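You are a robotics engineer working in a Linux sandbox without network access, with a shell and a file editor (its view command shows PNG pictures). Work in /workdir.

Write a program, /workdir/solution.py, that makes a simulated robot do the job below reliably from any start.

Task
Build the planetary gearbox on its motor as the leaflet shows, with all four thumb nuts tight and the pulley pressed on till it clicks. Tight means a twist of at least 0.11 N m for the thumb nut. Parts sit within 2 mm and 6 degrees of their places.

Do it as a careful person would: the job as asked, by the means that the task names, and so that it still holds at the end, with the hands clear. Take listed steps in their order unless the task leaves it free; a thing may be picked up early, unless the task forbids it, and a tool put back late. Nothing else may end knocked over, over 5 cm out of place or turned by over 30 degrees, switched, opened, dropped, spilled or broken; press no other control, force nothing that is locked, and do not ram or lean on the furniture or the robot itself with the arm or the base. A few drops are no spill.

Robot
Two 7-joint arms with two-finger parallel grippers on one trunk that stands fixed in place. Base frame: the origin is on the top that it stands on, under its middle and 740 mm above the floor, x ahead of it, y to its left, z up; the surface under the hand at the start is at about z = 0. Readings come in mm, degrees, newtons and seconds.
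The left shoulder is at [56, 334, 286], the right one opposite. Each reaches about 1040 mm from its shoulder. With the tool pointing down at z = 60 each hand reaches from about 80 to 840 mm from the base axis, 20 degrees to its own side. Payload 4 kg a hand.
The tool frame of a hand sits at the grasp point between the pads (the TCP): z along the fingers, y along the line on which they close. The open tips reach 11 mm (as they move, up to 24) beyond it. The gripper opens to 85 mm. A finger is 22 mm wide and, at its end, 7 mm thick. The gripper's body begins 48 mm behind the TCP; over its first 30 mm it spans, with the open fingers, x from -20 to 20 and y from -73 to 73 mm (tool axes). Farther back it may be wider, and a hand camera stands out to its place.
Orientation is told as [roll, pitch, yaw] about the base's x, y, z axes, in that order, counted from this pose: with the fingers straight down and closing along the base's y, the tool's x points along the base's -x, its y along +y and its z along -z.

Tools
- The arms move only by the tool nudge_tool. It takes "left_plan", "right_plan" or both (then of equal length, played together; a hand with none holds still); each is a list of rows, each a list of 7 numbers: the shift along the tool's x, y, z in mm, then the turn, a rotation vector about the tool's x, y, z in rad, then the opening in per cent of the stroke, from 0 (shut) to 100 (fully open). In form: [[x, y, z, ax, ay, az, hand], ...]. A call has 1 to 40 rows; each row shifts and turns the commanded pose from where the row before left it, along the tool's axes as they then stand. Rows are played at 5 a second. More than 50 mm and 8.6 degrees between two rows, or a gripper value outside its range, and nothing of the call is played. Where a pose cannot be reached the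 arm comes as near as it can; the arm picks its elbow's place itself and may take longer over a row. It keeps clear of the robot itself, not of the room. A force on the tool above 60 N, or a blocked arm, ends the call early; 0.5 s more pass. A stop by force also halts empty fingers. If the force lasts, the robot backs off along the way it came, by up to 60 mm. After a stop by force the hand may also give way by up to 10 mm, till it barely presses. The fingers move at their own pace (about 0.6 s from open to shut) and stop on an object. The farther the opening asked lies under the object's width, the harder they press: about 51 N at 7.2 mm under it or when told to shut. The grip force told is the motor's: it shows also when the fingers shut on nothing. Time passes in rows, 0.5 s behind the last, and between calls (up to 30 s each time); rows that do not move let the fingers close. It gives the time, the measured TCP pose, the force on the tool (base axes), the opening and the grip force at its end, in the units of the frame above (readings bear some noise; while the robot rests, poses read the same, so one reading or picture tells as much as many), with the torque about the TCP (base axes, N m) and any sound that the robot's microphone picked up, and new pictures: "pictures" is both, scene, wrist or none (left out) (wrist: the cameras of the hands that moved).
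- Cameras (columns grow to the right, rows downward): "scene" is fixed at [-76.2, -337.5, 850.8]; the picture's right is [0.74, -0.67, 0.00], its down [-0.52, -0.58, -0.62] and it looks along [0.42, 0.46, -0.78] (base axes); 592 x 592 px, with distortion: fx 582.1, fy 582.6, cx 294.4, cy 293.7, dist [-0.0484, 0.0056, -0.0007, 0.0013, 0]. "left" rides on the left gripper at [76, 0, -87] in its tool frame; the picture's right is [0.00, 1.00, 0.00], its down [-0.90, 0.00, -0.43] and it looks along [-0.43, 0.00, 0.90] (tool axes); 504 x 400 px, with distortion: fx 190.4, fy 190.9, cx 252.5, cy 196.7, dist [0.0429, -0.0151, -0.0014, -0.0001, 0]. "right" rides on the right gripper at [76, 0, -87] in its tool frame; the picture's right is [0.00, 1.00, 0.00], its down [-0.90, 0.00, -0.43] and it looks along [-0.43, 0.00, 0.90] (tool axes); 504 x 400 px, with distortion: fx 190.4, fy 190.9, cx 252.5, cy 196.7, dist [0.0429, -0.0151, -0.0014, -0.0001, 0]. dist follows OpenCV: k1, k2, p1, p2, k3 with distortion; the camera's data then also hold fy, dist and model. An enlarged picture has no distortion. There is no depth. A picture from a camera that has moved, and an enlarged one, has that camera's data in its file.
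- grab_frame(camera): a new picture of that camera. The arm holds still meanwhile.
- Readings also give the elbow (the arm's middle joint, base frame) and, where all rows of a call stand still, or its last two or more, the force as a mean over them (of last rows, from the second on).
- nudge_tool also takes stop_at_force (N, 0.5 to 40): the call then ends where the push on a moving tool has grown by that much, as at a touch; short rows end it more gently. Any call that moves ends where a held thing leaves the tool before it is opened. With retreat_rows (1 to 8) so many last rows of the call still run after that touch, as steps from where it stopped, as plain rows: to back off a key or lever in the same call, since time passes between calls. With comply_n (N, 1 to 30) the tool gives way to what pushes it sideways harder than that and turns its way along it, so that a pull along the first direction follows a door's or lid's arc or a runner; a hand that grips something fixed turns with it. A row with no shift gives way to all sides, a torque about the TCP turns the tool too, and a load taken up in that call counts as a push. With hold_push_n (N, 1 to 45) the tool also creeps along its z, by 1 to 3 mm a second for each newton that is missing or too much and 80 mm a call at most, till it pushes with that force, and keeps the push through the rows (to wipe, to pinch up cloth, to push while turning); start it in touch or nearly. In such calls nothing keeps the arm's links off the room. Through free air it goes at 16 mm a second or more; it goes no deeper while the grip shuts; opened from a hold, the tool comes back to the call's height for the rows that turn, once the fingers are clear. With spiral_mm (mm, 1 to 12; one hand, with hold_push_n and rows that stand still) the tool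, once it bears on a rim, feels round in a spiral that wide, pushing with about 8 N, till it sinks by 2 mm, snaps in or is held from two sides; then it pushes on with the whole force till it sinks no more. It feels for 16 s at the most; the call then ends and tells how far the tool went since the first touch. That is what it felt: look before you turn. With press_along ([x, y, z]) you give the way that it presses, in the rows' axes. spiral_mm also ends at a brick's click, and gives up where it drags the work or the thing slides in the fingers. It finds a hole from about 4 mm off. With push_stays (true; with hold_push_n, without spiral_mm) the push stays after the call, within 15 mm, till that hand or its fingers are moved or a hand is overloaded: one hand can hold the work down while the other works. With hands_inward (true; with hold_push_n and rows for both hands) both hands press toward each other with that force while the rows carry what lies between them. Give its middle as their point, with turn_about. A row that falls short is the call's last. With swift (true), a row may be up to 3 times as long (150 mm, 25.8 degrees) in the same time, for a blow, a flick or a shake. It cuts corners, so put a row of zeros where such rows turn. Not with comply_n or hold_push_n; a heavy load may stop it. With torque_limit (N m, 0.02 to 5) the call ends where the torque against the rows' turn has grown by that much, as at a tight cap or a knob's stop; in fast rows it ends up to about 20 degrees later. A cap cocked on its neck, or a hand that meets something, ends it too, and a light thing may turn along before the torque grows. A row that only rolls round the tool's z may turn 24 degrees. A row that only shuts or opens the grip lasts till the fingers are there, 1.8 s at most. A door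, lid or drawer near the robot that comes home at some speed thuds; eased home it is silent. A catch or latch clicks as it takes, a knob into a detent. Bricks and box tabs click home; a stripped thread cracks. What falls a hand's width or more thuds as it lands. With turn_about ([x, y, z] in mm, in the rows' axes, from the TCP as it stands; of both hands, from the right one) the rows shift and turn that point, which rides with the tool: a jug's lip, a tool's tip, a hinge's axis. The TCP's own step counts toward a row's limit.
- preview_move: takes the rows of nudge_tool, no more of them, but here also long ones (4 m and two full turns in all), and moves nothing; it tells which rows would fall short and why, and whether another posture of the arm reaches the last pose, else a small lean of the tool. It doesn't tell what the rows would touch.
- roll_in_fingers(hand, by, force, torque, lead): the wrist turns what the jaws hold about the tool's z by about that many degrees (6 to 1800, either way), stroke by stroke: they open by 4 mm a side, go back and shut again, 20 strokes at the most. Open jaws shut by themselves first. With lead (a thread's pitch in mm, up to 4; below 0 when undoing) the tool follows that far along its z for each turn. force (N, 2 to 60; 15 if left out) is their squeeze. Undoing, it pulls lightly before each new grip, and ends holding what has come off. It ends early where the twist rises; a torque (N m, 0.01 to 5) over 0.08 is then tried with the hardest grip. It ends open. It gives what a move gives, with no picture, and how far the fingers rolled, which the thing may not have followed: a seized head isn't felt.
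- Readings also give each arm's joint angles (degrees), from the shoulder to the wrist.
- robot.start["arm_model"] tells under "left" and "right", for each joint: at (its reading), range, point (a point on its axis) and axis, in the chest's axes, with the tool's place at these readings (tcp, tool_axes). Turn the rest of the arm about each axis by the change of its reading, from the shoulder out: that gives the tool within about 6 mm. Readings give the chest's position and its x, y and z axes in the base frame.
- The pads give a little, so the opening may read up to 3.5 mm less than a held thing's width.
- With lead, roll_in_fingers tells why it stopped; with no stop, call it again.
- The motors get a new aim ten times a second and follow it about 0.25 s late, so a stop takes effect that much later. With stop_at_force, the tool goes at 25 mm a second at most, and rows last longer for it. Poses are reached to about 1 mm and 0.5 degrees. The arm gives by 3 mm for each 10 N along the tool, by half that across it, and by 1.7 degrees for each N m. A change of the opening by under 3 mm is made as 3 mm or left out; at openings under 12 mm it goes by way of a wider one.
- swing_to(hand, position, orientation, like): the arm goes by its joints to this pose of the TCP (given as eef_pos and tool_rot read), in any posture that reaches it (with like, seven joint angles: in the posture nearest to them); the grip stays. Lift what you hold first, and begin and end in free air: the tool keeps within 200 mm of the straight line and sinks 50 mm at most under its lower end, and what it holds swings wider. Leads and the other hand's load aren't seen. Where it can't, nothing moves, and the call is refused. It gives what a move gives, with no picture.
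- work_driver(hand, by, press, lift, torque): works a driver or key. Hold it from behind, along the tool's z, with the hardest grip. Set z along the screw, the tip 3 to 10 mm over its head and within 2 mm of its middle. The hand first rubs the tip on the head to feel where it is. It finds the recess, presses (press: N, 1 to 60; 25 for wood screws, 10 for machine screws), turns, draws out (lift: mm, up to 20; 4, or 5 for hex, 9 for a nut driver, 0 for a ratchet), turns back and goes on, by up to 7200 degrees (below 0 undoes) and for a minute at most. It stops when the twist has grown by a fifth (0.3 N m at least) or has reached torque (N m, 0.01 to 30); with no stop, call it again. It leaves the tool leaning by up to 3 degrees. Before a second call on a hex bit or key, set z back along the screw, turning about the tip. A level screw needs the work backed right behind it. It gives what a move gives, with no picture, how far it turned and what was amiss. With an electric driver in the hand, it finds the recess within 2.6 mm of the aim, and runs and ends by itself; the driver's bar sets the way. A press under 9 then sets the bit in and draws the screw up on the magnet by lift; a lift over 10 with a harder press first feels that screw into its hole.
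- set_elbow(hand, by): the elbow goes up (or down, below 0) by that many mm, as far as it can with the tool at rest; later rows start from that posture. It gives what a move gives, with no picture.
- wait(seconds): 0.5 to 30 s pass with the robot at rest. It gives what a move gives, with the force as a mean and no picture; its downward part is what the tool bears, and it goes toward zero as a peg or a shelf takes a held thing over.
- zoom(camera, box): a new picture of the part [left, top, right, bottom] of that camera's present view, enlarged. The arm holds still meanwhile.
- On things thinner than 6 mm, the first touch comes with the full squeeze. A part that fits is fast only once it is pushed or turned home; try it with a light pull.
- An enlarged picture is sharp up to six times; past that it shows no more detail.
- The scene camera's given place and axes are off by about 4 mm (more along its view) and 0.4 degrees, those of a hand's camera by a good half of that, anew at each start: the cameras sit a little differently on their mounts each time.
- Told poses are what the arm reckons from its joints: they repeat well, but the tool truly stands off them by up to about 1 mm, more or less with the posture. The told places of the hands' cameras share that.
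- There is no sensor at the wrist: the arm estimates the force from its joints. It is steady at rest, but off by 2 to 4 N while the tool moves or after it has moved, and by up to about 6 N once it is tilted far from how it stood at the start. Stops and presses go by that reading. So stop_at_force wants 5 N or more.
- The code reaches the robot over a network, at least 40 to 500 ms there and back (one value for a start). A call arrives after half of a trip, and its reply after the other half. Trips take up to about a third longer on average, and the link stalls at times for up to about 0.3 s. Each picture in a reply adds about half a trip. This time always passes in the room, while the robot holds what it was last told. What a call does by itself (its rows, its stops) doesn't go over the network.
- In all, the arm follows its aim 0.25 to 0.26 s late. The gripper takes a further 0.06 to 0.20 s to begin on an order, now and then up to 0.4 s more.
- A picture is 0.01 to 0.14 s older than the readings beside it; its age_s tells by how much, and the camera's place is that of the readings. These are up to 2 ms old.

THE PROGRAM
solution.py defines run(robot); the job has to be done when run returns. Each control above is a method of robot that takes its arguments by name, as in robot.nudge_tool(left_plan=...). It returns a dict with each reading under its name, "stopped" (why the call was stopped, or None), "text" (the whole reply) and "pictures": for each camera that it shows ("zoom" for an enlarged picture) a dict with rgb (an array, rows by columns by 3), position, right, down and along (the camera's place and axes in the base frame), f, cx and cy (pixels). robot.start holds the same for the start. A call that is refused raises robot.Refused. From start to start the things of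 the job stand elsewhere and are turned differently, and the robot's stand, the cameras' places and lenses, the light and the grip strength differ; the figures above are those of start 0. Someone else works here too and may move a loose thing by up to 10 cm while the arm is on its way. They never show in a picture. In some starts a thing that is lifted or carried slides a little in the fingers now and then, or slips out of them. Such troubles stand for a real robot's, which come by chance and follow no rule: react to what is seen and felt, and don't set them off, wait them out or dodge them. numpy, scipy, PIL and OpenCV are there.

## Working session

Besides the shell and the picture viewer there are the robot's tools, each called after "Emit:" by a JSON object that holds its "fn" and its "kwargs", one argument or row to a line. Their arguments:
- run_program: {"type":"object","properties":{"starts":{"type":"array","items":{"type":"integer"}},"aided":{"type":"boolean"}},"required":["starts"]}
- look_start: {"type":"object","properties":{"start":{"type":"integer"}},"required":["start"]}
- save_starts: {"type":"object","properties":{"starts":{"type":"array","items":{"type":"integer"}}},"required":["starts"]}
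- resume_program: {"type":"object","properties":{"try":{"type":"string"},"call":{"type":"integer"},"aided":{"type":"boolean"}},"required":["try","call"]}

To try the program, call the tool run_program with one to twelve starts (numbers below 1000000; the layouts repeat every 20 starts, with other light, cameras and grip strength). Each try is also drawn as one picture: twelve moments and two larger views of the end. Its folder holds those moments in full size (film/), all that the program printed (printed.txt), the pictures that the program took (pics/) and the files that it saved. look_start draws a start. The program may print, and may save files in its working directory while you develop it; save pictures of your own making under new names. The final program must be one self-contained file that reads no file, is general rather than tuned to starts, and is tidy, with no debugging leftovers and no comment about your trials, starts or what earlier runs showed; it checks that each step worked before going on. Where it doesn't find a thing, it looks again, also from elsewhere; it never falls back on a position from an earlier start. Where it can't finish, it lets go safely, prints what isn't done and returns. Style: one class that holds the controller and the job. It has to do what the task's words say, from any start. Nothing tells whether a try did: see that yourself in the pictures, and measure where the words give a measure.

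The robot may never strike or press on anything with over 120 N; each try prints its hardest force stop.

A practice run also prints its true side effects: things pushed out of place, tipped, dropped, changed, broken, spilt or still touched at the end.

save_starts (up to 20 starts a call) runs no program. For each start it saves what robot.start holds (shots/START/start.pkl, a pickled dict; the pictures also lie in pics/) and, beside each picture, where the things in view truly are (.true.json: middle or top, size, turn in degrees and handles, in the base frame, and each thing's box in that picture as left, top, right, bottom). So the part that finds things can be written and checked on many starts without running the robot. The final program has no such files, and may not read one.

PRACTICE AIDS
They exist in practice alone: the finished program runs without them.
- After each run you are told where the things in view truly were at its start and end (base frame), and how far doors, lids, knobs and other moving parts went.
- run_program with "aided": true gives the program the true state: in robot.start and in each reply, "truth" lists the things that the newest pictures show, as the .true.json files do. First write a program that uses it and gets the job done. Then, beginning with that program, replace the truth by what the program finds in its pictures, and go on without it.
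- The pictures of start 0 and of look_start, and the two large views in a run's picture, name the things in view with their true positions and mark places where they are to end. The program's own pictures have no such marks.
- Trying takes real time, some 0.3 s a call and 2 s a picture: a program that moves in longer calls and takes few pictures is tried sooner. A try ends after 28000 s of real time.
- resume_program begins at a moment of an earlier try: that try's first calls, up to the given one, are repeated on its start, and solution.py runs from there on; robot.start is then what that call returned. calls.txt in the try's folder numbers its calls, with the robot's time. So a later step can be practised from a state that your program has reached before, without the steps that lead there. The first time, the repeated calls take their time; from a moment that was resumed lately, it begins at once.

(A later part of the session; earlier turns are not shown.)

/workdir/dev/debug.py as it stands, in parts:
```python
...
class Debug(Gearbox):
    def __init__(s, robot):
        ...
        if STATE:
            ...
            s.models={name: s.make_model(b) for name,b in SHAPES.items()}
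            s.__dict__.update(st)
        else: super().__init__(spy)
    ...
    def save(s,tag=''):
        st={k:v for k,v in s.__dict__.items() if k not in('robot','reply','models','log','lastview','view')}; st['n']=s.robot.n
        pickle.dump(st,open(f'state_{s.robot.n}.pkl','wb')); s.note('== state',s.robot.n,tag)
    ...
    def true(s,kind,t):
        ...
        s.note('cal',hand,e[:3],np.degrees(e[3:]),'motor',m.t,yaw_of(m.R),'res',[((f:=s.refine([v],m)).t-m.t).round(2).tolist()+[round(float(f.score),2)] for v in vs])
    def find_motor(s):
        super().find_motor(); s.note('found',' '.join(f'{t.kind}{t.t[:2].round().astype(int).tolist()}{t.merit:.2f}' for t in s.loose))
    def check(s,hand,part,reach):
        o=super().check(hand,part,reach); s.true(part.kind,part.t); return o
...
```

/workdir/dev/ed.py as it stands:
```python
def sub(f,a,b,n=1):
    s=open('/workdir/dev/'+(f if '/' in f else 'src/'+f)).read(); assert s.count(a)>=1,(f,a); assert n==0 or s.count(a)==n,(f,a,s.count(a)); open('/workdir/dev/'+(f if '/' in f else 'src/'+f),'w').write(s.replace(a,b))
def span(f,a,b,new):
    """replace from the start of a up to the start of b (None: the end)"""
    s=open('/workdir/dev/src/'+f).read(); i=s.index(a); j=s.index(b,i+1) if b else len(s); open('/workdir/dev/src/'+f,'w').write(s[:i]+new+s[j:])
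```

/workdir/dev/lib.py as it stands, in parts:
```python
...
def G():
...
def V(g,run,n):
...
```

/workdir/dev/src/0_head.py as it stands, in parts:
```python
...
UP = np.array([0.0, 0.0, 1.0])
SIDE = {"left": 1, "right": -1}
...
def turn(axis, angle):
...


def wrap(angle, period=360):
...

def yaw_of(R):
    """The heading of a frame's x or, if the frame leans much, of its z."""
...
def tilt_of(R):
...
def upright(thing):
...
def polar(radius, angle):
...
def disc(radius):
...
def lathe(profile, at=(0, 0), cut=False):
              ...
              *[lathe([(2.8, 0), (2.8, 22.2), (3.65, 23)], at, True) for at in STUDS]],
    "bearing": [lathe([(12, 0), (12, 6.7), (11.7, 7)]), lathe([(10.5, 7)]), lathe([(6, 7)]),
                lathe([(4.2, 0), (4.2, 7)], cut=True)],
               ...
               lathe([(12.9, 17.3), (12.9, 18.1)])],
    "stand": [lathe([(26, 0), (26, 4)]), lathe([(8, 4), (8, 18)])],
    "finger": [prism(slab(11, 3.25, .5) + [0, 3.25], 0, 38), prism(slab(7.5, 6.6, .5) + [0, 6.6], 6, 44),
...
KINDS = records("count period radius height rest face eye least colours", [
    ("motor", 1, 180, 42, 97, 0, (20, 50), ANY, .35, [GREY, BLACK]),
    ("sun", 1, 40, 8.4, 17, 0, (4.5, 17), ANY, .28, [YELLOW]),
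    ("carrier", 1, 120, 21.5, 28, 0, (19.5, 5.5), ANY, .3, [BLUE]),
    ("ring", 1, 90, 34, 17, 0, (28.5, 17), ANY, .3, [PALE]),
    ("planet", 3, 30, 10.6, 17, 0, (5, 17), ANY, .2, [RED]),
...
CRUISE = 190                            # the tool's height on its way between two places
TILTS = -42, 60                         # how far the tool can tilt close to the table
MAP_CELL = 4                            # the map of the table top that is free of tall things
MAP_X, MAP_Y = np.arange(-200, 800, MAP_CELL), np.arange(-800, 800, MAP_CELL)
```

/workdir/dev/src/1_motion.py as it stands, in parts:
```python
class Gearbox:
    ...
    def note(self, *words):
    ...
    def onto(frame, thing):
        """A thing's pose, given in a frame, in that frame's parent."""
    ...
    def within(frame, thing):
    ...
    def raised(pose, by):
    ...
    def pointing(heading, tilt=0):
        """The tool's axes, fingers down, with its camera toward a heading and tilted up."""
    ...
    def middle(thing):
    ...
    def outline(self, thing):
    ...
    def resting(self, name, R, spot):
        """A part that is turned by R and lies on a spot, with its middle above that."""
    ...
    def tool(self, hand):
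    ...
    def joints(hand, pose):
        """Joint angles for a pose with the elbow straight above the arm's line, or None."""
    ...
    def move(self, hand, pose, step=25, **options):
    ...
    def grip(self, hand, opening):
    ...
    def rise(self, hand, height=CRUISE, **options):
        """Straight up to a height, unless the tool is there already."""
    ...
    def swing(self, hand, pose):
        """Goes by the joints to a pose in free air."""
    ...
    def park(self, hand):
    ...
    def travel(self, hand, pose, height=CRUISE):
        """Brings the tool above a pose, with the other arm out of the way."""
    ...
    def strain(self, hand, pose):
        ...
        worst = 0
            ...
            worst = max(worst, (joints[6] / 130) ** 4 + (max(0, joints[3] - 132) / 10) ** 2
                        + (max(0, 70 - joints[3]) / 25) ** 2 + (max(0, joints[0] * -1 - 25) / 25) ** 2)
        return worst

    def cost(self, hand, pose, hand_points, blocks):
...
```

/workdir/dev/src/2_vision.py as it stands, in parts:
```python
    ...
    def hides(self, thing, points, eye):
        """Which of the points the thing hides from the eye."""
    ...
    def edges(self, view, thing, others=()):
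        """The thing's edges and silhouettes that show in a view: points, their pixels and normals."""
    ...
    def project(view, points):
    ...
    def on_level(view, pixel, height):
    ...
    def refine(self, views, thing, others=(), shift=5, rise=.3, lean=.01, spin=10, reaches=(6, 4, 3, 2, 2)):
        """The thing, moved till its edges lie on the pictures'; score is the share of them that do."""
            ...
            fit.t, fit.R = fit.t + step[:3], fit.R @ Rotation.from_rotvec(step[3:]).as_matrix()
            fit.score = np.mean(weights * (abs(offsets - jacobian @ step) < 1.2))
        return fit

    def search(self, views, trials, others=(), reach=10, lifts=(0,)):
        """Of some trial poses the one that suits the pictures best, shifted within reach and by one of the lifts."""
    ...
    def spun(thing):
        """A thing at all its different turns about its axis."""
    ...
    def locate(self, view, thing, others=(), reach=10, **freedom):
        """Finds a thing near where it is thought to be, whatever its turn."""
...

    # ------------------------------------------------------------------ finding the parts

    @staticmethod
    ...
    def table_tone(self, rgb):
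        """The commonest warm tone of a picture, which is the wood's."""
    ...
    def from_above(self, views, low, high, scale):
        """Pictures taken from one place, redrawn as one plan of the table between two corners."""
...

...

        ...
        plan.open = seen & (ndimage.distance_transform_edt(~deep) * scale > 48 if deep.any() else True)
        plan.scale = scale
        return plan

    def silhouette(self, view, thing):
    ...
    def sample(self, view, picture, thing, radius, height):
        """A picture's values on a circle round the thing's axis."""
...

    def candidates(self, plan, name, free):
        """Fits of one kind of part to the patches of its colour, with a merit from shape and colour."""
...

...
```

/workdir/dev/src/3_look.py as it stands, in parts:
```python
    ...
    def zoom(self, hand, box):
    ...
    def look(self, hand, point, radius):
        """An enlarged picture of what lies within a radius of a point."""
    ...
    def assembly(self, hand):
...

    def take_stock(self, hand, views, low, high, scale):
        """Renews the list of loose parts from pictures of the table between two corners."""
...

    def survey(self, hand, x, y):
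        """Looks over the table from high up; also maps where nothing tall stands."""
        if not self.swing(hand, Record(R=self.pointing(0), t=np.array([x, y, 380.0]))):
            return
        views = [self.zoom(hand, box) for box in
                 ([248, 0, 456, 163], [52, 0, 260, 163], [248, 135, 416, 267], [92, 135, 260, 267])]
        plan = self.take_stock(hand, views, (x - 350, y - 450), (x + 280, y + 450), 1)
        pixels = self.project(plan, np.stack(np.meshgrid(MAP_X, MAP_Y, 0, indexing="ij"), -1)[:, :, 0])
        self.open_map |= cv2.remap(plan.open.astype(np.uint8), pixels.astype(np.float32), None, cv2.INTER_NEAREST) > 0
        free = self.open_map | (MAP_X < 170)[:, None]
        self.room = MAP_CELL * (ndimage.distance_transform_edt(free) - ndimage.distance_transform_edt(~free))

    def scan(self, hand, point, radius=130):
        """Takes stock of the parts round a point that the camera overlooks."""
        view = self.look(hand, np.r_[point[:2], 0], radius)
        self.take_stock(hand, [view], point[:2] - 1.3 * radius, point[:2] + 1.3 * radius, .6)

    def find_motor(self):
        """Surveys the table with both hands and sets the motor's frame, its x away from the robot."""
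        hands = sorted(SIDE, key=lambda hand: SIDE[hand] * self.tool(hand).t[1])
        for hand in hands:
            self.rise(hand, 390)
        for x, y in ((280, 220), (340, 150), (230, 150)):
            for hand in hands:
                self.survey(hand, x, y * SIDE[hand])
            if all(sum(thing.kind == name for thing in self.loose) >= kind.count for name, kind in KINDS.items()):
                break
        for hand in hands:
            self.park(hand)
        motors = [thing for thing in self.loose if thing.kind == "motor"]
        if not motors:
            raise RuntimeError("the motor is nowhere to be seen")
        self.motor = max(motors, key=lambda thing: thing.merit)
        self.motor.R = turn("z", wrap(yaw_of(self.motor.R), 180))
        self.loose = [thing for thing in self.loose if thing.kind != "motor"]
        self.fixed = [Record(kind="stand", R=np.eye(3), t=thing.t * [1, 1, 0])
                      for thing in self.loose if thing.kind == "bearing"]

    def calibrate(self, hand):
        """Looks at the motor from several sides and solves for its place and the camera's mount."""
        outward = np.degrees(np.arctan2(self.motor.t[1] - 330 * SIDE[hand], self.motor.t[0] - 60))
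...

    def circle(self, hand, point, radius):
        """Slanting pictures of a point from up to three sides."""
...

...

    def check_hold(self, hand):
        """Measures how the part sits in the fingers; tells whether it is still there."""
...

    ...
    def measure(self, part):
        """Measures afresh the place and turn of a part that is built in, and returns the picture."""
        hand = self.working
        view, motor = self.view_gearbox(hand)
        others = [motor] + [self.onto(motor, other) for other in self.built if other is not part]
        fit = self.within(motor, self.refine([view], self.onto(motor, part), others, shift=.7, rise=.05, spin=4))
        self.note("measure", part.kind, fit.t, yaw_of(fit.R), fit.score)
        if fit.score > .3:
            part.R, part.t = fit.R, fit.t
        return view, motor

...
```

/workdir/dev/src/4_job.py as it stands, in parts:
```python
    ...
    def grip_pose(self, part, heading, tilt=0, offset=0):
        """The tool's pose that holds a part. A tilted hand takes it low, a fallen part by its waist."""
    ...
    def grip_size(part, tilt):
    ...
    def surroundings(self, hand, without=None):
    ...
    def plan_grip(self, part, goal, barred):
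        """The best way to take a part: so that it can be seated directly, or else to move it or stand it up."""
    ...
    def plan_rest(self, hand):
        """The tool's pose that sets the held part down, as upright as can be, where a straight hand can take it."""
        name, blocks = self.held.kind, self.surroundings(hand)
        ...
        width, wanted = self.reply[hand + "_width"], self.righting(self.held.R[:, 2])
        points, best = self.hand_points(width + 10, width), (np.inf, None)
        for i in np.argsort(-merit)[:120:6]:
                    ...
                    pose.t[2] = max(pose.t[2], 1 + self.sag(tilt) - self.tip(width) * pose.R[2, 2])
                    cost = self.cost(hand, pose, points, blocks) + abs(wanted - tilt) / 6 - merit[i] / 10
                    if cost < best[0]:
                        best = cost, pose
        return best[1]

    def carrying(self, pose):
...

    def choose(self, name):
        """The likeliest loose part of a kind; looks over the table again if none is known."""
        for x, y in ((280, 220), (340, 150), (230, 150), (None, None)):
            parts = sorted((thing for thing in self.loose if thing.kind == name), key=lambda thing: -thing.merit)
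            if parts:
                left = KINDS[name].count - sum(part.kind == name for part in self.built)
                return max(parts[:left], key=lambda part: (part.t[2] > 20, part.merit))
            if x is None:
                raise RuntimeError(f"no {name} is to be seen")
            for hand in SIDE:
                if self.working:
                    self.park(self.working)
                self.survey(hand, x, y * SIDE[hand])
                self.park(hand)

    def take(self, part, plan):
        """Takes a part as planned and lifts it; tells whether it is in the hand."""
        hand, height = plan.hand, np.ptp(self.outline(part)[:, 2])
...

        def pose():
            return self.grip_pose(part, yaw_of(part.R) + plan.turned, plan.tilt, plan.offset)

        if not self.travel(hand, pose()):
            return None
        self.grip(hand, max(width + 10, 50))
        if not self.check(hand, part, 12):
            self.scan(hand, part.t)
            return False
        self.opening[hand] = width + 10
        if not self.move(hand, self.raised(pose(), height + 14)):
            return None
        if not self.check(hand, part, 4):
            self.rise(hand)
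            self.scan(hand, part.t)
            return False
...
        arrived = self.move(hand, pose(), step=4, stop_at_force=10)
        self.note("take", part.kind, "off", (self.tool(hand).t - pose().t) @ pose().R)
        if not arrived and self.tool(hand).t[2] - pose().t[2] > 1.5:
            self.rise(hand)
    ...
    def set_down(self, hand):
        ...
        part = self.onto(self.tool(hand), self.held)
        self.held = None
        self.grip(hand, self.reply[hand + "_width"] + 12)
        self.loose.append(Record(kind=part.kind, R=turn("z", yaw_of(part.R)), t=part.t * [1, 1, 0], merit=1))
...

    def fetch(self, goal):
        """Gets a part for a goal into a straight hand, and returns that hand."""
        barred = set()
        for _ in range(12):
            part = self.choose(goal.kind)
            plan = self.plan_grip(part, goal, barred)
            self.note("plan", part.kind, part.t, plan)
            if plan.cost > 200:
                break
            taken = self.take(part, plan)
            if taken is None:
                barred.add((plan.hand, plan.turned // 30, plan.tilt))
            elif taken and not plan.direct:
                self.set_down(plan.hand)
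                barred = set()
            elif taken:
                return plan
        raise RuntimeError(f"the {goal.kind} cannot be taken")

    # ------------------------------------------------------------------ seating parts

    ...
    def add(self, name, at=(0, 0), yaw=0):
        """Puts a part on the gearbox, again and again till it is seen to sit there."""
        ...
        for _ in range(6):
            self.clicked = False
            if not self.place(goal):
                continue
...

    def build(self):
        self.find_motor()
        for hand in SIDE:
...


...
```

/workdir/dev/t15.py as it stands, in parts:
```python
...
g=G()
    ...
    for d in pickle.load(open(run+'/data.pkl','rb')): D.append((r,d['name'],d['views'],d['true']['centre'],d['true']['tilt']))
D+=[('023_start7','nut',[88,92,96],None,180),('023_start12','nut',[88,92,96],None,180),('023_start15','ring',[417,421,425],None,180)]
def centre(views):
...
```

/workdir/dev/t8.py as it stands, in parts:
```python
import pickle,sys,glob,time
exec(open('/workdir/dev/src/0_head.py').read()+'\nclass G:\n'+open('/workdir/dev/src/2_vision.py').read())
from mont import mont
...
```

View /workdir/dev/m.png

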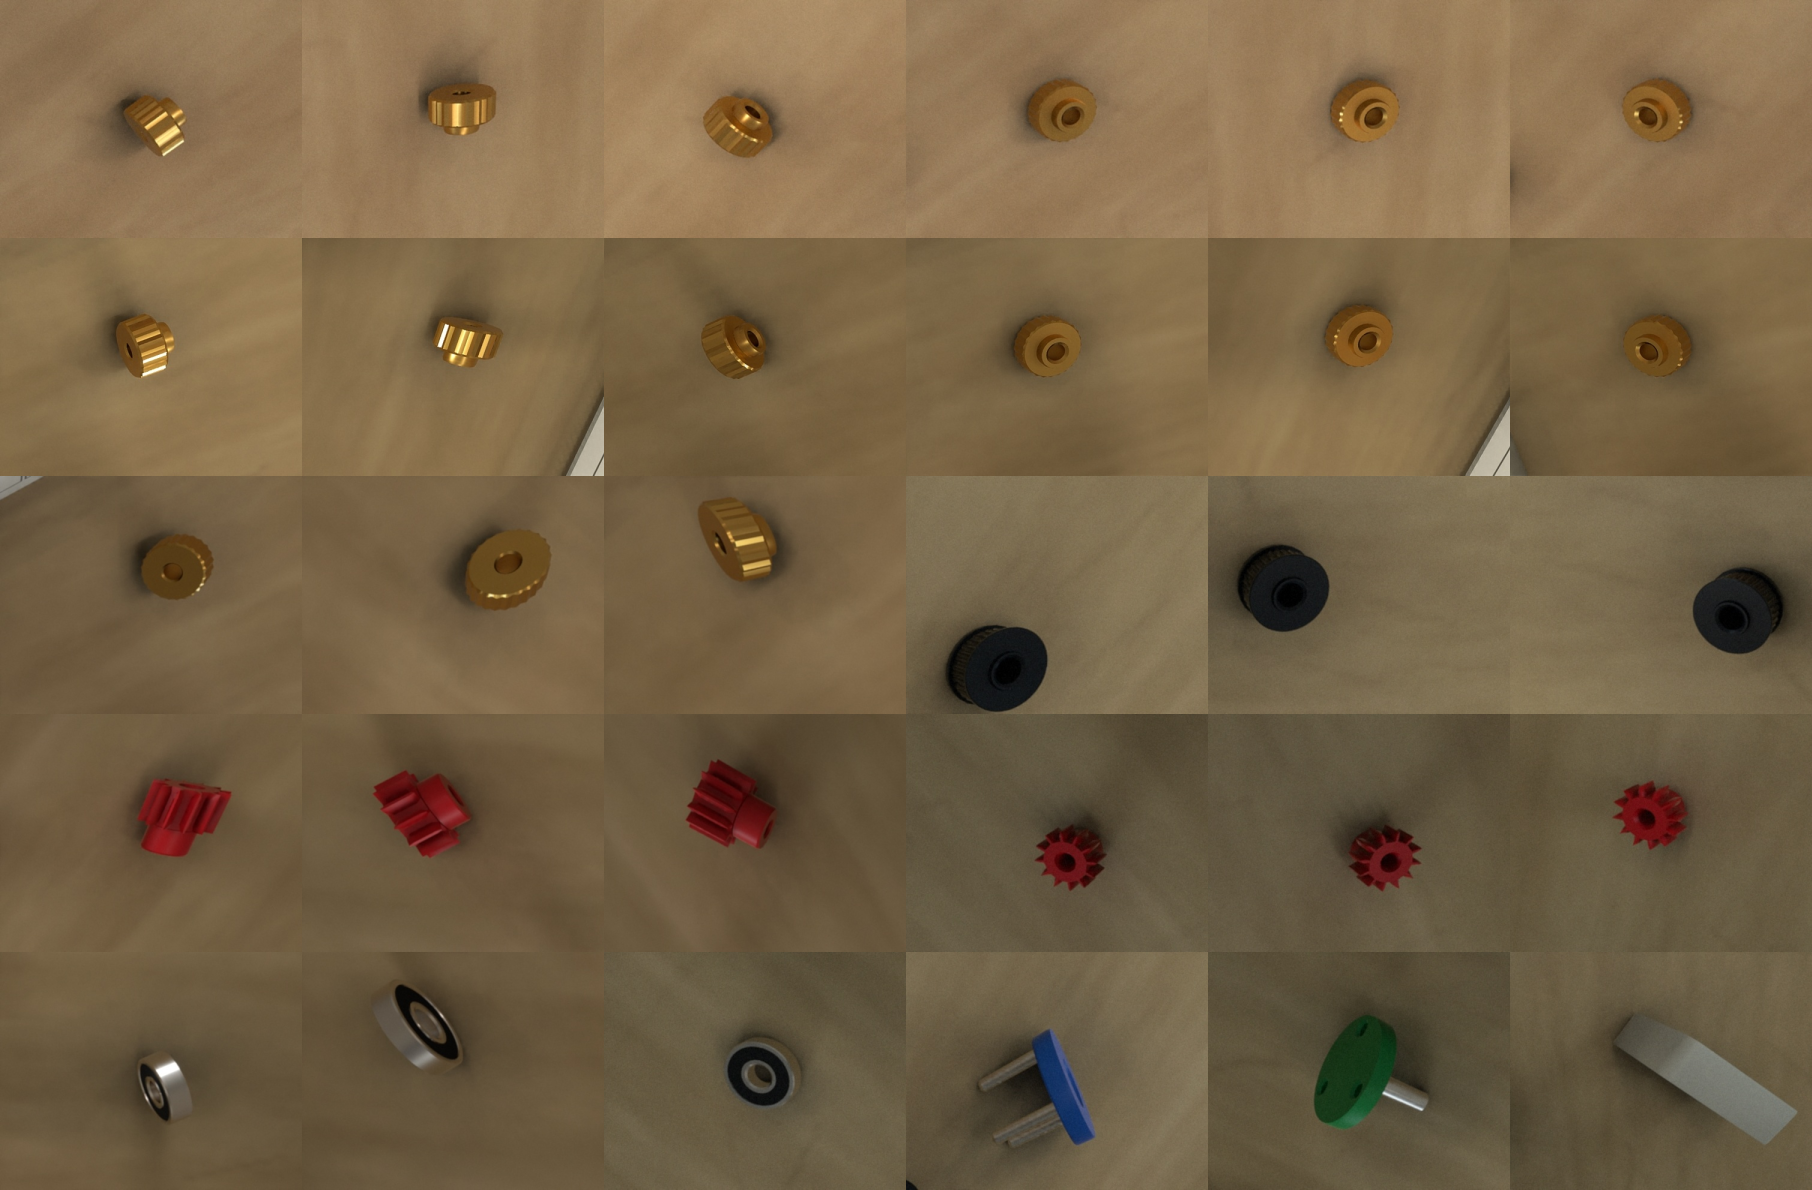

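```bash
cd /workdir/dev; sed -i 's/\[417,421,425\]/[416,420,424]/' t15.py; python t15.py sun planet carrier plate; python t15.py nut pulley bearing ring | tail -1; python - <<'E'
import cv2
im=cv2.imread('m.png'); cv2.imwrite('m.png',cv2.resize(im,None,fx=.9,fy=.9,interpolation=cv2.INTER_AREA))
E
```

```text
start15 sun 90 | 1:0.24 45:0.23 89:0.44 120:0.26 178:0.22 | best 89 [236.28 -73.61   7.43] [236.0, -73.0, 8.0] low -0.3 2.4
start15 sun 90 | 2:0.25 43:0.19 92:0.50 118:0.24 178:0.23 | best 92 [234.56 -87.45   7.46] [235.0, -87.0, 8.0] low -0.2 2.4
start15 planet 104 | 2:0.19 44:0.18 95:0.32 119:0.31 178:0.18 | best 95 [356.71 268.66  10.37] [355.0, 270.0, 10.0] low 0.3 2.7
start15 planet 180 | 1:0.41 43:0.24 89:0.27 118:0.27 180:0.62 | best 180 [446.84 290.7    8.71] [447.0, 291.0, 9.0] low 0.4 2.4
start15 carrier 118 | 1:0.20 44:0.19 90:0.21 118:0.67 179:0.19 | best 118 [ 360.92 -314.62   15.51] [360.0, -314.0, 15.0] low 0.3 3.1
start15 carrier 0 | 0:0.00 45:0.00 90:0.00 120:0.00 180:0.00 | best 0 [  62. -107.   14.] [75.0, -85.0, 14.0] low 0.0 2.9
start15 plate 124 | 1:0.24 45:0.17 90:0.19 123:0.40 179:0.16 | best 123 [448.47  75.88  12.62] [448.0, 76.0, 12.0] low 0.5 2.6
start15 ring 180 | 0:0.61 45:0.20 90:0.17 120:0.24 180:0.54 | best 0 [307.56  28.72   8.88] None low 0.3 4.1
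```

View /workdir/dev/m.png

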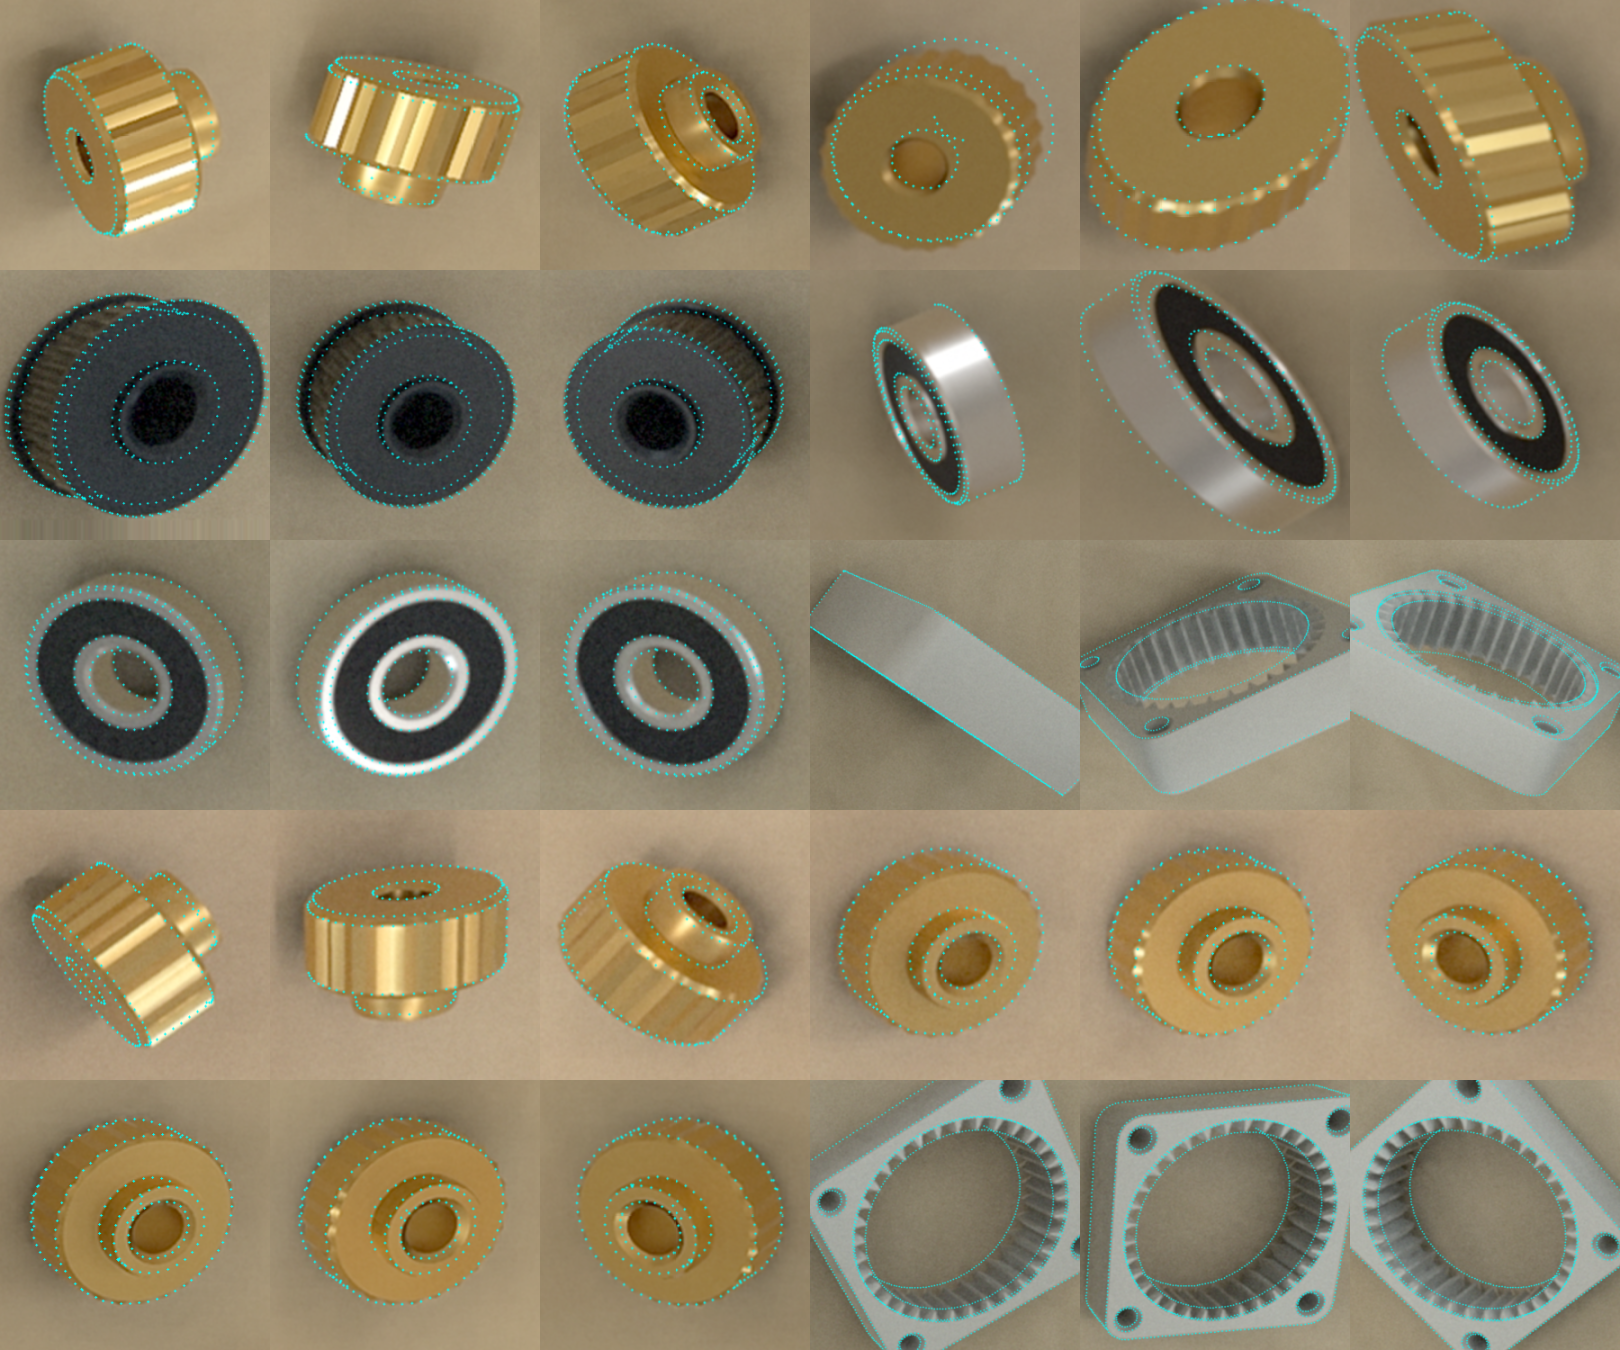

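```bash
cd /workdir/dev; python - <<'E'
from ed import *
span('0_head.py','    "bearing": [lathe','    "stand":','''    "bearing": [lathe([(12, 0), (12, 6.7), (11.7, 7)]), lathe([(4.2, 0), (4.2, 7)], cut=True),
                *[lathe([(radius, z)]) for radius in (6, 10.5) for z in (0, 7)]],
    "nut": [lathe([(4.8, 0), (4.8, 4)]), lathe([(9.85, 4.4), (9.85, 11.6), (9.3, 12.5)]),
            lathe([(3.3, 0), (3.3, 12.5)], cut=True)],
    "pulley": [lathe([(6, 0), (6, 2.1)]), lathe([(4.2, 0), (4.2, 14)], cut=True),
               lathe([(12.9, 2.1), (12.9, 2.8), (11.4, 3.7), (11.4, 16.4), (12.9, 17.3), (12.9, 18.1)])],
''')
sub('0_head.py','TILTS = -42','OUTLOOKS = (280, 220), (340, 150), (230, 150)       # from where a hand surveys its half of the table\nTILTS = -42')
sub('2_vision.py','''            fit.score = np.mean(weights * (abs(offsets - jacobian @ step) < 1.2))
''','''            fit.score = np.mean(weights * (abs(offsets - jacobian @ step) < 1.2))
        fit.support = len(points) * (fit.score - .15)
''')
sub('2_vision.py','''    # ------------------------------------------------------------------ finding the parts
''','''    def tumble(self, views, name, spot, others, reach, lifts, step):
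        """The best fit of a part that may lie any way up near a spot."""
        period, fits = KINDS[name].period, []
        for tilt in range(0, 91 if name in ("ring", "bearing") else 181, step):
            trials = [self.resting(name, turn("ZYZ", [heading, tilt, period / 2 * (period != 90)]), spot)
                      for heading in (range(0, 360, 15) if tilt % 180 else np.arange(0, period or 1, 8))]
            found = self.search(views, self.spun(self.search(views, trials, (), reach, lifts)), others, 2)
            fits.append(self.refine(views, found, others, rise=3 if len(lifts) > 1 else 1, lean=8))
        return max(fits, key=lambda fit: fit.support)

    # ------------------------------------------------------------------ finding the parts
''')
span('2_vision.py','    def candidates(',None,'''    def uncovered(self, plan, things):
        free = plan.open.copy()
        for thing in things:
            free &= cv2.dilate(self.silhouette(plan, thing).astype(np.uint8), disc(2 / plan.scale)) == 0
        return free

    def patches(self, plan, name, tinted):
        """Places on the table where a part's colour gathers."""
        kind = KINDS[name]
        size = kind.radius / plan.scale
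        share = cv2.GaussianBlur(tinted, (0, 0), .6 * size)
        peaks, count = ndimage.label((share == ndimage.maximum_filter(share, int(size))) & (share > .14))
        return [self.on_level(plan, (column, row), kind.rest + min(kind.height, 60) / 2) * [1, 1, 0]
                for row, column in ndimage.center_of_mass(peaks > 0, peaks, range(1, count + 1))]

    def fill(self, plan, thing, tinted):
        """How much of a thing's picture has its colour, and how much of a rim round that."""
        body = self.silhouette(plan, thing)
        inner, outer = (cv2.dilate(body.astype(np.uint8), disc(r / plan.scale)) > 0 for r in (2, 5))
        return [tinted[area].sum() / max(1, area.sum()) for area in (body, outer & ~inner)]

    def candidates(self, plan, name, free):
        """Upright fits of one kind of part to the patches of its colour, with a merit from shape and colour."""
        kind, found = KINDS[name], []
        tinted = (free & self.tinted(plan.tones, name)).astype(np.float32)
        for place in self.patches(plan, name, tinted):
            thing = self.locate(plan, Record(kind=name, R=np.eye(3), t=place + kind.rest * UP), reach=.6 * kind.radius + 3)
            eye = np.subtract(*(np.median(self.sample(plan, plan.tones, thing, r, kind.face[1])[:, 2])
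                                for r in (3, kind.face[0])))
            thing.merit = thing.score * self.sample(plan, tinted, thing, *kind.face).mean() \\
                * (1 - self.fill(plan, thing, tinted)[1])
            if kind.eye[0] < eye < kind.eye[1] and thing.merit > kind.least:
                found.append(thing)
        return found

    def detect(self, plan):
        """The parts that stand upright in a plan of the table, large ones first."""
        found = []
        for names in (["cover", "carrier", "plate", "planet"], ["motor", "ring"], ["nut", "sun", "pulley", "bearing"]):
            free = self.uncovered(plan, plan.fingers + found)
            fits = [thing for name in names for thing in self.candidates(plan, name, free)]
            for thing in sorted(fits, key=lambda fit: -fit.merit):
                if free[self.silhouette(plan, thing)].mean() > .5:
                    free &= self.uncovered(plan, [thing])
                    found.append(thing)
        return found

    def traces(self, plan, name, known):
        """The likeliest places in a plan of the table for a part that may have fallen over."""
        tinted = (self.uncovered(plan, plan.fingers + known) & self.tinted(plan.tones, name)).astype(np.float32)
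        fits = [self.tumble([plan], name, place, (), .6 * KINDS[name].radius + 3, (0,), 45)
                for place in self.patches(plan, name, tinted)]
        for fit in fits:
            fit.merit = fit.score * np.subtract(*self.fill(plan, fit, tinted))
        self.note("traces", [(self.middle(fit)[:2].round(), round(float(fit.merit), 2)) for fit in fits])
        return [self.middle(fit) for fit in sorted(fits, key=lambda fit: -fit.merit)[:3] if fit.merit > .05]
''')
sub('2_vision.py','''        plan.scale = scale
''','''        plan.scale, plan.fingers = scale, views[0].fingers
''')
span('3_look.py','    def take_stock(','    def calibrate(','''    def survey(self, hand, x, y):
        """A plan of one side of the table from high up, or None; also maps where nothing tall stands."""
        if not self.travel(hand, Record(R=self.pointing(0), t=np.array([x, y * SIDE[hand], 380.0]))):
            return None
        views = [self.zoom(hand, box) for box in
                 ([248, 0, 456, 163], [52, 0, 260, 163], [248, 135, 416, 267], [92, 135, 260, 267])]
        plan = self.from_above(views, self.aim[hand].t[:2] - [350, 450], self.aim[hand].t[:2] + [280, 450], 1)
        pixels = self.project(plan, np.stack(np.meshgrid(MAP_X, MAP_Y, 0, indexing="ij"), -1)[:, :, 0])
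        self.open_map |= cv2.remap(plan.open.astype(np.uint8), pixels.astype(np.float32), None, cv2.INTER_NEAREST) > 0
        free = self.open_map | (MAP_X < 170)[:, None]
        self.room = MAP_CELL * (ndimage.distance_transform_edt(free) - ndimage.distance_transform_edt(~free))
        return plan

    def take_stock(self):
        """Surveys the table with both hands for the parts, and sets the motor's frame, its x away from the robot."""
        hands, found = sorted(SIDE, key=lambda hand: SIDE[hand] * self.tool(hand).t[1]), []
        for hand in hands:
            self.rise(hand, 390)
        for hand in hands:
            self.park(hand)
        for x, y in OUTLOOKS:
            for plan in filter(None, (self.survey(hand, x, y) for hand in hands)):
                found += self.detect(plan)
            self.loose = []
            for thing in sorted(found, key=lambda fit: KINDS[fit.kind].least - fit.merit):
                if all(np.linalg.norm((thing.t - other.t)[:2]) > 15 for other in self.loose):
                    self.loose.append(thing)
            if not any(map(self.missing, KINDS)):
                break
        motors = [thing for thing in self.loose if thing.kind == "motor"]
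        if not motors:
            raise RuntimeError("the motor is nowhere to be seen")
        self.motor = Record(kind="motor", R=turn("z", wrap(yaw_of(motors[0].R), 180)), t=motors[0].t)
        self.loose = [thing for thing in self.loose if thing.kind != "motor"]
        self.fixed = [Record(kind="stand", R=np.eye(3), t=thing.t * [1, 1, 0])
                      for thing in self.loose if thing.kind == "bearing"]

    def missing(self, name):
        return sum(thing.kind == name for thing in self.loose + self.built) < KINDS[name].count

''')
span('3_look.py','    def circle(','    def check_hold(','''    def viewpoints(self, hand, point):
        """Poses of the tool, all round a point, from which its camera has a slanting view of it."""
        heading = np.degrees(np.arctan2(point[1] - 330 * SIDE[hand], point[0] - 60))
        hand_points, blocks, poses = self.hand_points(85, 85), self.surroundings(hand), []
        for side in range(0, 360, 30):
            for turned in (0, -60, 60, -120, 120):
                eye, R = point[:2] + polar(120 - point[2] / 2, heading + side), self.pointing(heading + turned)
                pose = Record(R=R, t=np.r_[eye - (R @ self.camera[hand].t)[:2], max(150, point[2] + 90)])
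                camera = self.onto(pose, self.camera[hand])
                across, down = (self.project(camera, point) - camera.centre) / camera.f
                if abs(across) < .9 and -.75 < down < (.05 if abs(across) < .6 else .6) \\
                        and self.cost(hand, pose, hand_points, blocks) < 4 \\
                        and (point[2] > 50 or not self.hides(self.motor, point[None], camera.t)[0]):
                    poses.append(pose)
                    break
        return poses

    def circle(self, point, radius):
        """Pictures of a point from up to three sides, by the hand that can see it best."""
        poses = {hand: self.viewpoints(hand, point) for hand in SIDE}
        hand = max(SIDE, key=lambda hand: len(poses[hand]) + 2.5 * (hand == self.working))
        poses = [poses[hand][i] for i in sorted({len(poses[hand]) * k // 3 for k in range(3)}) if poses[hand]]
        return [self.look(hand, point, radius) for pose in poses if self.travel(hand, pose) and self.move(hand, pose)]

    def colour_share(self, views, thing):
        """How much of the thing's picture has the thing's colour."""
        shares = []
        for view in views:
            tones = self.tones(cv2.blur(view.rgb, (3, 3))[self.silhouette(view, thing)]) - self.table_tone(view.rgb)
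            shares.append(self.tinted(tones, thing.kind).sum() / max(1, len(tones)))
        return np.mean(shares)

    def examine(self, name, point, reach):
        """Looks from several sides for a part that may lie any way up near a point, on the table or the gearbox."""
        views = self.circle(point, KINDS[name].radius + reach + 10)
        if len(views) < 2:
            return None
        others, lifts = self.assembly(self.working), np.arange(50, 108, 2) if point[2] > 50 else np.arange(0, 13, 2)
        for view in views:
            for other in others:
                for pixel in np.rint(self.edges(view, other, others)[1]).astype(int).tolist():
                    cv2.circle(view.tensor, pixel, 2, (0, 0, 0), -1)
        part = self.tumble(views, name, point * [1, 1, 0], others, reach, lifts, 15)
        part.merit = part.score * self.colour_share(views, part)
        self.note("examine", name, point, "found", self.middle(part), tilt_of(part.R), yaw_of(part.R), part.score, part.merit, [view.n for view in views])
        if part.score < .25 or part.merit < .08:
            return None
        if tilt_of(part.R) < 6:
            part.R = turn("z", yaw_of(part.R))
        return part

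    def hiding_places(self, name):
        """Points where a missing part may be, each with the reach to search round it; the likeliest first."""
        spot, gearbox = self.lost_at, (self.motor.t + 80 * UP, 34)
        if spot is not None:
            if np.linalg.norm((spot - self.motor.t)[:2]) < 70 and spot[2] > 50:
                yield gearbox
            known = self.loose + self.assembly(self.working)[1:]
            view = self.look(self.working, spot * [1, 1, 0], 130)
            for point in self.traces(self.from_above([view], spot[:2] - 170, spot[:2] + 170, .6), name, known):
                yield point, 12
        for x, y in OUTLOOKS:
            for plan in filter(None, (self.survey(hand, x, y) for hand in SIDE)):
                for point in self.traces(plan, name, self.loose + self.assembly(self.working)[1:]):
                    yield point, 15
            if (x, y) == OUTLOOKS[0]:
                for angle in range(0, 360, 90):
                    yield self.motor.t + self.motor.R @ np.r_[polar(45, angle), 10], 30
                yield gearbox

    def hunt(self, name):
        """Searches till a missing part is found or no place is left."""
        searched = []
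        if self.working:
            self.rise(self.working, step=10)
            self.grip(self.working, 85)
        for point, reach in self.hiding_places(name):
            if reach > 15 or sum(np.linalg.norm(point - other) < 8 for other in searched) < 2:
                searched.append(point)
                part = self.examine(name, point, reach)
                if part and all(np.linalg.norm(self.middle(part) - self.middle(other)) > 12
                                for other in self.loose + self.assembly(self.working) if other.kind == name):
                    self.loose.append(part)
                    break
        self.lost_at = None

    def forget(self, part):
        """Strikes a part off the list, as it is no longer where it was."""
        self.loose, self.lost_at = [thing for thing in self.loose if thing is not part], self.middle(part)

    def check(self, hand, part, reach):
        """Takes a close look at a loose part; tells whether it lies about where and as it was thought to."""
        kind = KINDS[part.kind]
        view = self.look(hand, self.middle(part), kind.radius + reach + 12)
        fit = self.locate(view, part, self.assembly(hand), reach, rise=.1, lean=.01 if tilt_of(part.R) < 1 else 2)
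        tint = self.colour_share([view], fit)
        self.note("check", part.kind, fit.t, yaw_of(fit.R), fit.score, tint)
        if fit.score < (.36 if tilt_of(part.R) < 1 and part.t[2] < 20 else .22) or tint < .1:
            return False
        spin = wrap(yaw_of(part.R.T @ fit.R), kind.period or 360) - yaw_of(part.R.T @ fit.R)
        part.R, part.t = fit.R @ turn("z", spin), fit.t
        return True

''')
sub('1_motion.py','''        self.clicked = False
''','''        self.lost_at = None             # where a part was last missed
        self.clicked = False
''')
sub('1_motion.py','''            self.held = None
            raise''','''            self.held, self.lost_at = None, self.tool(hand).t
            raise''')
sub('1_motion.py','''        self.rise(hand)
        return self.swing(hand, above)
''','''        self.rise(hand)
        halfway = Record(R=self.pointing(-30 * SIDE[hand]), t=np.array([330.0, 150 * SIDE[hand], 300]))
        return self.swing(hand, above) or not self.reply["stopped"] and self.swing(hand, halfway) and self.swing(hand, above)
''')
sub('1_motion.py','''+ (max(0, joints[0] * -1 - 25) / 25) ** 2)''','''+ (max(0, -joints[0] - 25) / 25) ** 2
                        + (max(0, joints[5] - 95) / 10) ** 2)''')
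span('4_job.py','    def choose(','    def fetch(','''    def choose(self, name):
        """The loose part of a kind to take next: one that lies on the gearbox, or else the likeliest."""
        if self.missing(name):
            self.hunt(name)
        parts = [thing for thing in self.loose if thing.kind == name]
        if not parts:
            raise RuntimeError(f"no {name} is to be found")
        return max(parts, key=lambda part: (part.t[2] > 40, not upright(part), part.merit))

    def take(self, part, plan):
        """Takes a part as planned and lifts it; tells whether the plan was of any use."""
        hand, height = plan.hand, np.ptp(self.outline(part)[:, 2])
        width = self.grip_size(part, plan.tilt)[0]

        def pose():
            return self.grip_pose(part, yaw_of(part.R) + plan.turned, plan.tilt, plan.offset)

        if not self.travel(hand, pose()):
            return False
        self.grip(hand, max(width + 10, 50))
        seen = self.check(hand, part, 12)
        if seen:
            self.opening[hand] = width + 10
            if not self.move(hand, self.raised(pose(), height + 14), stop_at_force=20 if part.t[2] > 40 else None):
                return False
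            seen = self.check(hand, part, 4)
        self.forget(part)
        if not seen:
            return True
        self.move(hand, self.raised(pose(), height + 4))
        arrived = self.move(hand, pose(), step=4, stop_at_force=10)
        self.note("take", part.kind, "off", (self.tool(hand).t - pose().t) @ pose().R)
        if not arrived and self.tool(hand).t[2] - pose().t[2] > 2.5:
            return False
        held = self.grip(hand, width - 7)
        self.note("grip", held, self.reply[hand + "_grip_force"])
        if not width - 4 < held < width + 2:
            self.grip(hand, width + 10)
            return False
        self.held = self.within(self.tool(hand), part)
        self.held.t, self.held.width = self.held.t * [1, 0, 1], held
        self.move(hand, self.raised(self.aim[hand], 20), step=5)
        self.check_hold(hand)
        return True

    def set_down(self, hand):
        """Puts the held part on a free place of the table, as upright as can be."""
        pose = next((pose for pose in self.plan_rest(hand) if self.travel(hand, pose)), None)
        if pose is None:
            raise RuntimeError(f"there is no place to put the {self.held.kind} down")
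        self.move(hand, self.raised(pose, 15))
        self.move(hand, self.raised(pose, -.5), step=2, stop_at_force=7)
        part, self.held = self.onto(self.tool(hand), self.held), None
        self.grip(hand, self.reply[hand + "_width"] + 12)
        self.move(hand, self.raised(self.aim[hand], 30), step=8)
        self.note("released", tilt_of(part.R), part.t)
        if tilt_of(part.R) < 4 and part.t[2] < 2.5:
            self.loose.append(Record(kind=part.kind, R=turn("z", yaw_of(part.R)), t=part.t * [1, 1, 0], merit=1))
        else:
            self.forget(part)

''')
span('4_job.py','    def fetch(','    # ------------------------------------------------------------------ seating','''    def fetch(self, goal):
        """Gets a part for a goal into a straight hand, and returns the plan by which it was taken."""
        barred = set()
        for _ in range(14):
            part = self.choose(goal.kind)
            plan = self.plan_grip(part, goal, barred)
            self.note("plan", part.kind, part.t, plan)
            if plan.cost == np.inf:
                break
            if not self.take(part, plan):
                barred.add((plan.hand, plan.turned // 30, plan.tilt))
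            elif self.held and plan.direct:
                return plan
            elif self.held:
                self.set_down(plan.hand)
                barred = set()
        raise RuntimeError(f"the {goal.kind} cannot be taken")

''')
sub('4_job.py','''        """The tool's pose that sets the held part down, as upright as can be, where a straight hand can take it."""''','''        """Poses of the tool, best first, that set the held part down where a straight hand can take it."""''')
sub('4_job.py','''        points, best = self.hand_points(width + 10, width), (np.inf, None)''','''        points, plans = self.hand_points(width + 10, width), []''')
sub('4_job.py','''                    cost = self.cost(hand, pose, points, blocks) + abs(wanted - tilt) / 6 - merit[i] / 10
                    if cost < best[0]:
                        best = cost, pose
        return best[1]
''','''                    pose.cost = self.cost(hand, pose, points, blocks) + abs(wanted - tilt) / 6 - merit[i] / 10
                    plans.append(pose)
        return [pose for pose in sorted(plans, key=lambda pose: pose.cost)[:30:6] if pose.cost < 60]
''')
sub('4_job.py','''            hand = self.working
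            spot = self.tool(hand).t
            self.note("LOST", goal.kind, spot)
            self.rise(hand, step=10)
            self.grip(hand, 85)
            self.scan(hand, spot)
            return np.linalg.norm((spot - self.motor.t)[:2]) < 45
''','''            self.note("LOST", goal.kind, self.lost_at)
            return False
''')
sub('4_job.py','self.find_motor()','self.take_stock()')
sub('./debug.py','''    def find_motor(s):
        super().find_motor()''','''    def take_stock(s):
        super().take_stock()''')
sub('./debug.py','''    def check(s,hand''','''    def examine(s,name,point,reach):
        o=super().examine(name,point,reach); s.true(name,point); return o
    def check(s,hand''')
sub('./debug.py',"s.__dict__.update(st)","s.lost_at=None; s.__dict__.update(st)")
sub('./debug.py',"if k not in('robot','reply','models','log','lastview','view')}","if k not in('robot','reply','models','log','lastview','view') and not callable(v)}")
E
cat > t16.py <<'E'
from t15 import *
g.note=lambda *a:None
for r,name,ns,c,tilt in D:
    if c is not None and c[0]==75: continue
    views=[V(g,r,n) for n in ns]; p=centre(views); spot=np.r_[p[:2],0]
    if c is not None: spot=np.r_[np.array(c[:2])+[5,-4],0]
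    t0=time.time(); R=g.refine; fits=[]
    g.refine=lambda *a,**k: fits.append(R(*a,**k)) or fits[-1]
    b=g.tumble(views,name,spot,(),12,np.arange(0,13,2),15); g.refine=R
    fits.sort(key=lambda f:-f.support); alt=[f for f in fits if f.R[:,2]@b.R[:,2]<.9][:2]
    print(r[4:],name,tilt,'| best',round(tilt_of(b.R)),f'{b.score:.2f}/{b.support:.0f} col {g.colour_share(views,b):.2f}',g.middle(b),c,'|',' '.join(f'{tilt_of(f.R):.0f}:{f.score:.2f}/{f.support:.0f}' for f in alt),round(time.time()-t0,1))
E
python t16.py
```

```text
start12 nut 90 | best 89 0.49/192 col 0.91 [387.21 -72.62  10.28] [387.0, -73.0, 10.0] | 78:0.38/143 167:0.37/123 4.9
start15 nut 43 | best 43 0.39/129 col 0.91 [ 450.68 -113.12   10.47] [451.0, -113.0, 9.0] | 147:0.28/71 135:0.26/64 5.1
start15 pulley 180 | best 179 0.61/514 col 0.96 [ 389.17 -257.88    9.78] [389.0, -258.0, 9.0] | 1:0.66/434 151:0.31/189 6.2
start15 sun 90 | best 92 0.40/217 col 0.92 [235.88 -73.41   8.  ] [236.0, -73.0, 8.0] | 74:0.27/96 150:0.26/91 6.6
start15 sun 90 | best 93 0.43/234 col 0.94 [234.74 -87.59   7.77] [235.0, -87.0, 8.0] | 116:0.30/113 61:0.27/101 6.6
start15 planet 104 | best 105 0.43/292 col 0.89 [356.16 269.67  10.47] [355.0, 270.0, 10.0] | 74:0.23/80 2:0.22/77 7.9
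start15 planet 180 | best 180 0.61/455 col 0.81 [446.84 290.7    8.7 ] [447.0, 291.0, 9.0] | 0:0.46/349 16:0.31/179 7.1
start15 bearing 90 | best 91 0.42/250 col 0.22 [361.82 301.5   12.85] [361.0, 302.0, 12.0] | 62:0.25/101 73:0.25/94 3.2
start15 bearing 180 | best 1 0.69/517 col 0.46 [444.11 206.69   3.64] [444.0, 207.0, 4.0] | 31:0.29/135 59:0.27/114 3.1
start15 carrier 118 | best 118 0.67/660 col 0.25 [ 360.92 -314.62   15.51] [360.0, -314.0, 15.0] | 61:0.24/119 14:0.21/91 10.9
start15 plate 124 | best 124 0.59/345 col 0.71 [448.06  75.87  11.95] [448.0, 76.0, 12.0] | 1:0.27/110 148:0.25/74 9.3
start15 ring 90 | best 90 0.59/1167 col 0.69 [335.84  55.34  30.24] [335.0, 55.0, 31.0] | 76:0.17/62 1:0.16/52 9.9
start7 nut 90 | best 90 0.47/182 col 0.93 [ 413.91 -208.17   10.19] [414.0, -208.0, 10.0] | 121:0.36/123 177:0.36/118 4.5
start7 nut 180 | best 179 0.49/194 col 0.89 [ 431.01 -180.02    6.34] None | 1:0.39/135 151:0.34/106 4.6
start12 nut 180 | best 179 0.55/228 col 0.87 [384.47 -27.9    6.42] None | 0:0.42/148 15:0.34/107 4.7
start15 ring 180 | best 0 0.61/1719 col 0.42 [307.56  28.72   8.88] None | 30:0.22/238 60:0.21/154 9.8
```

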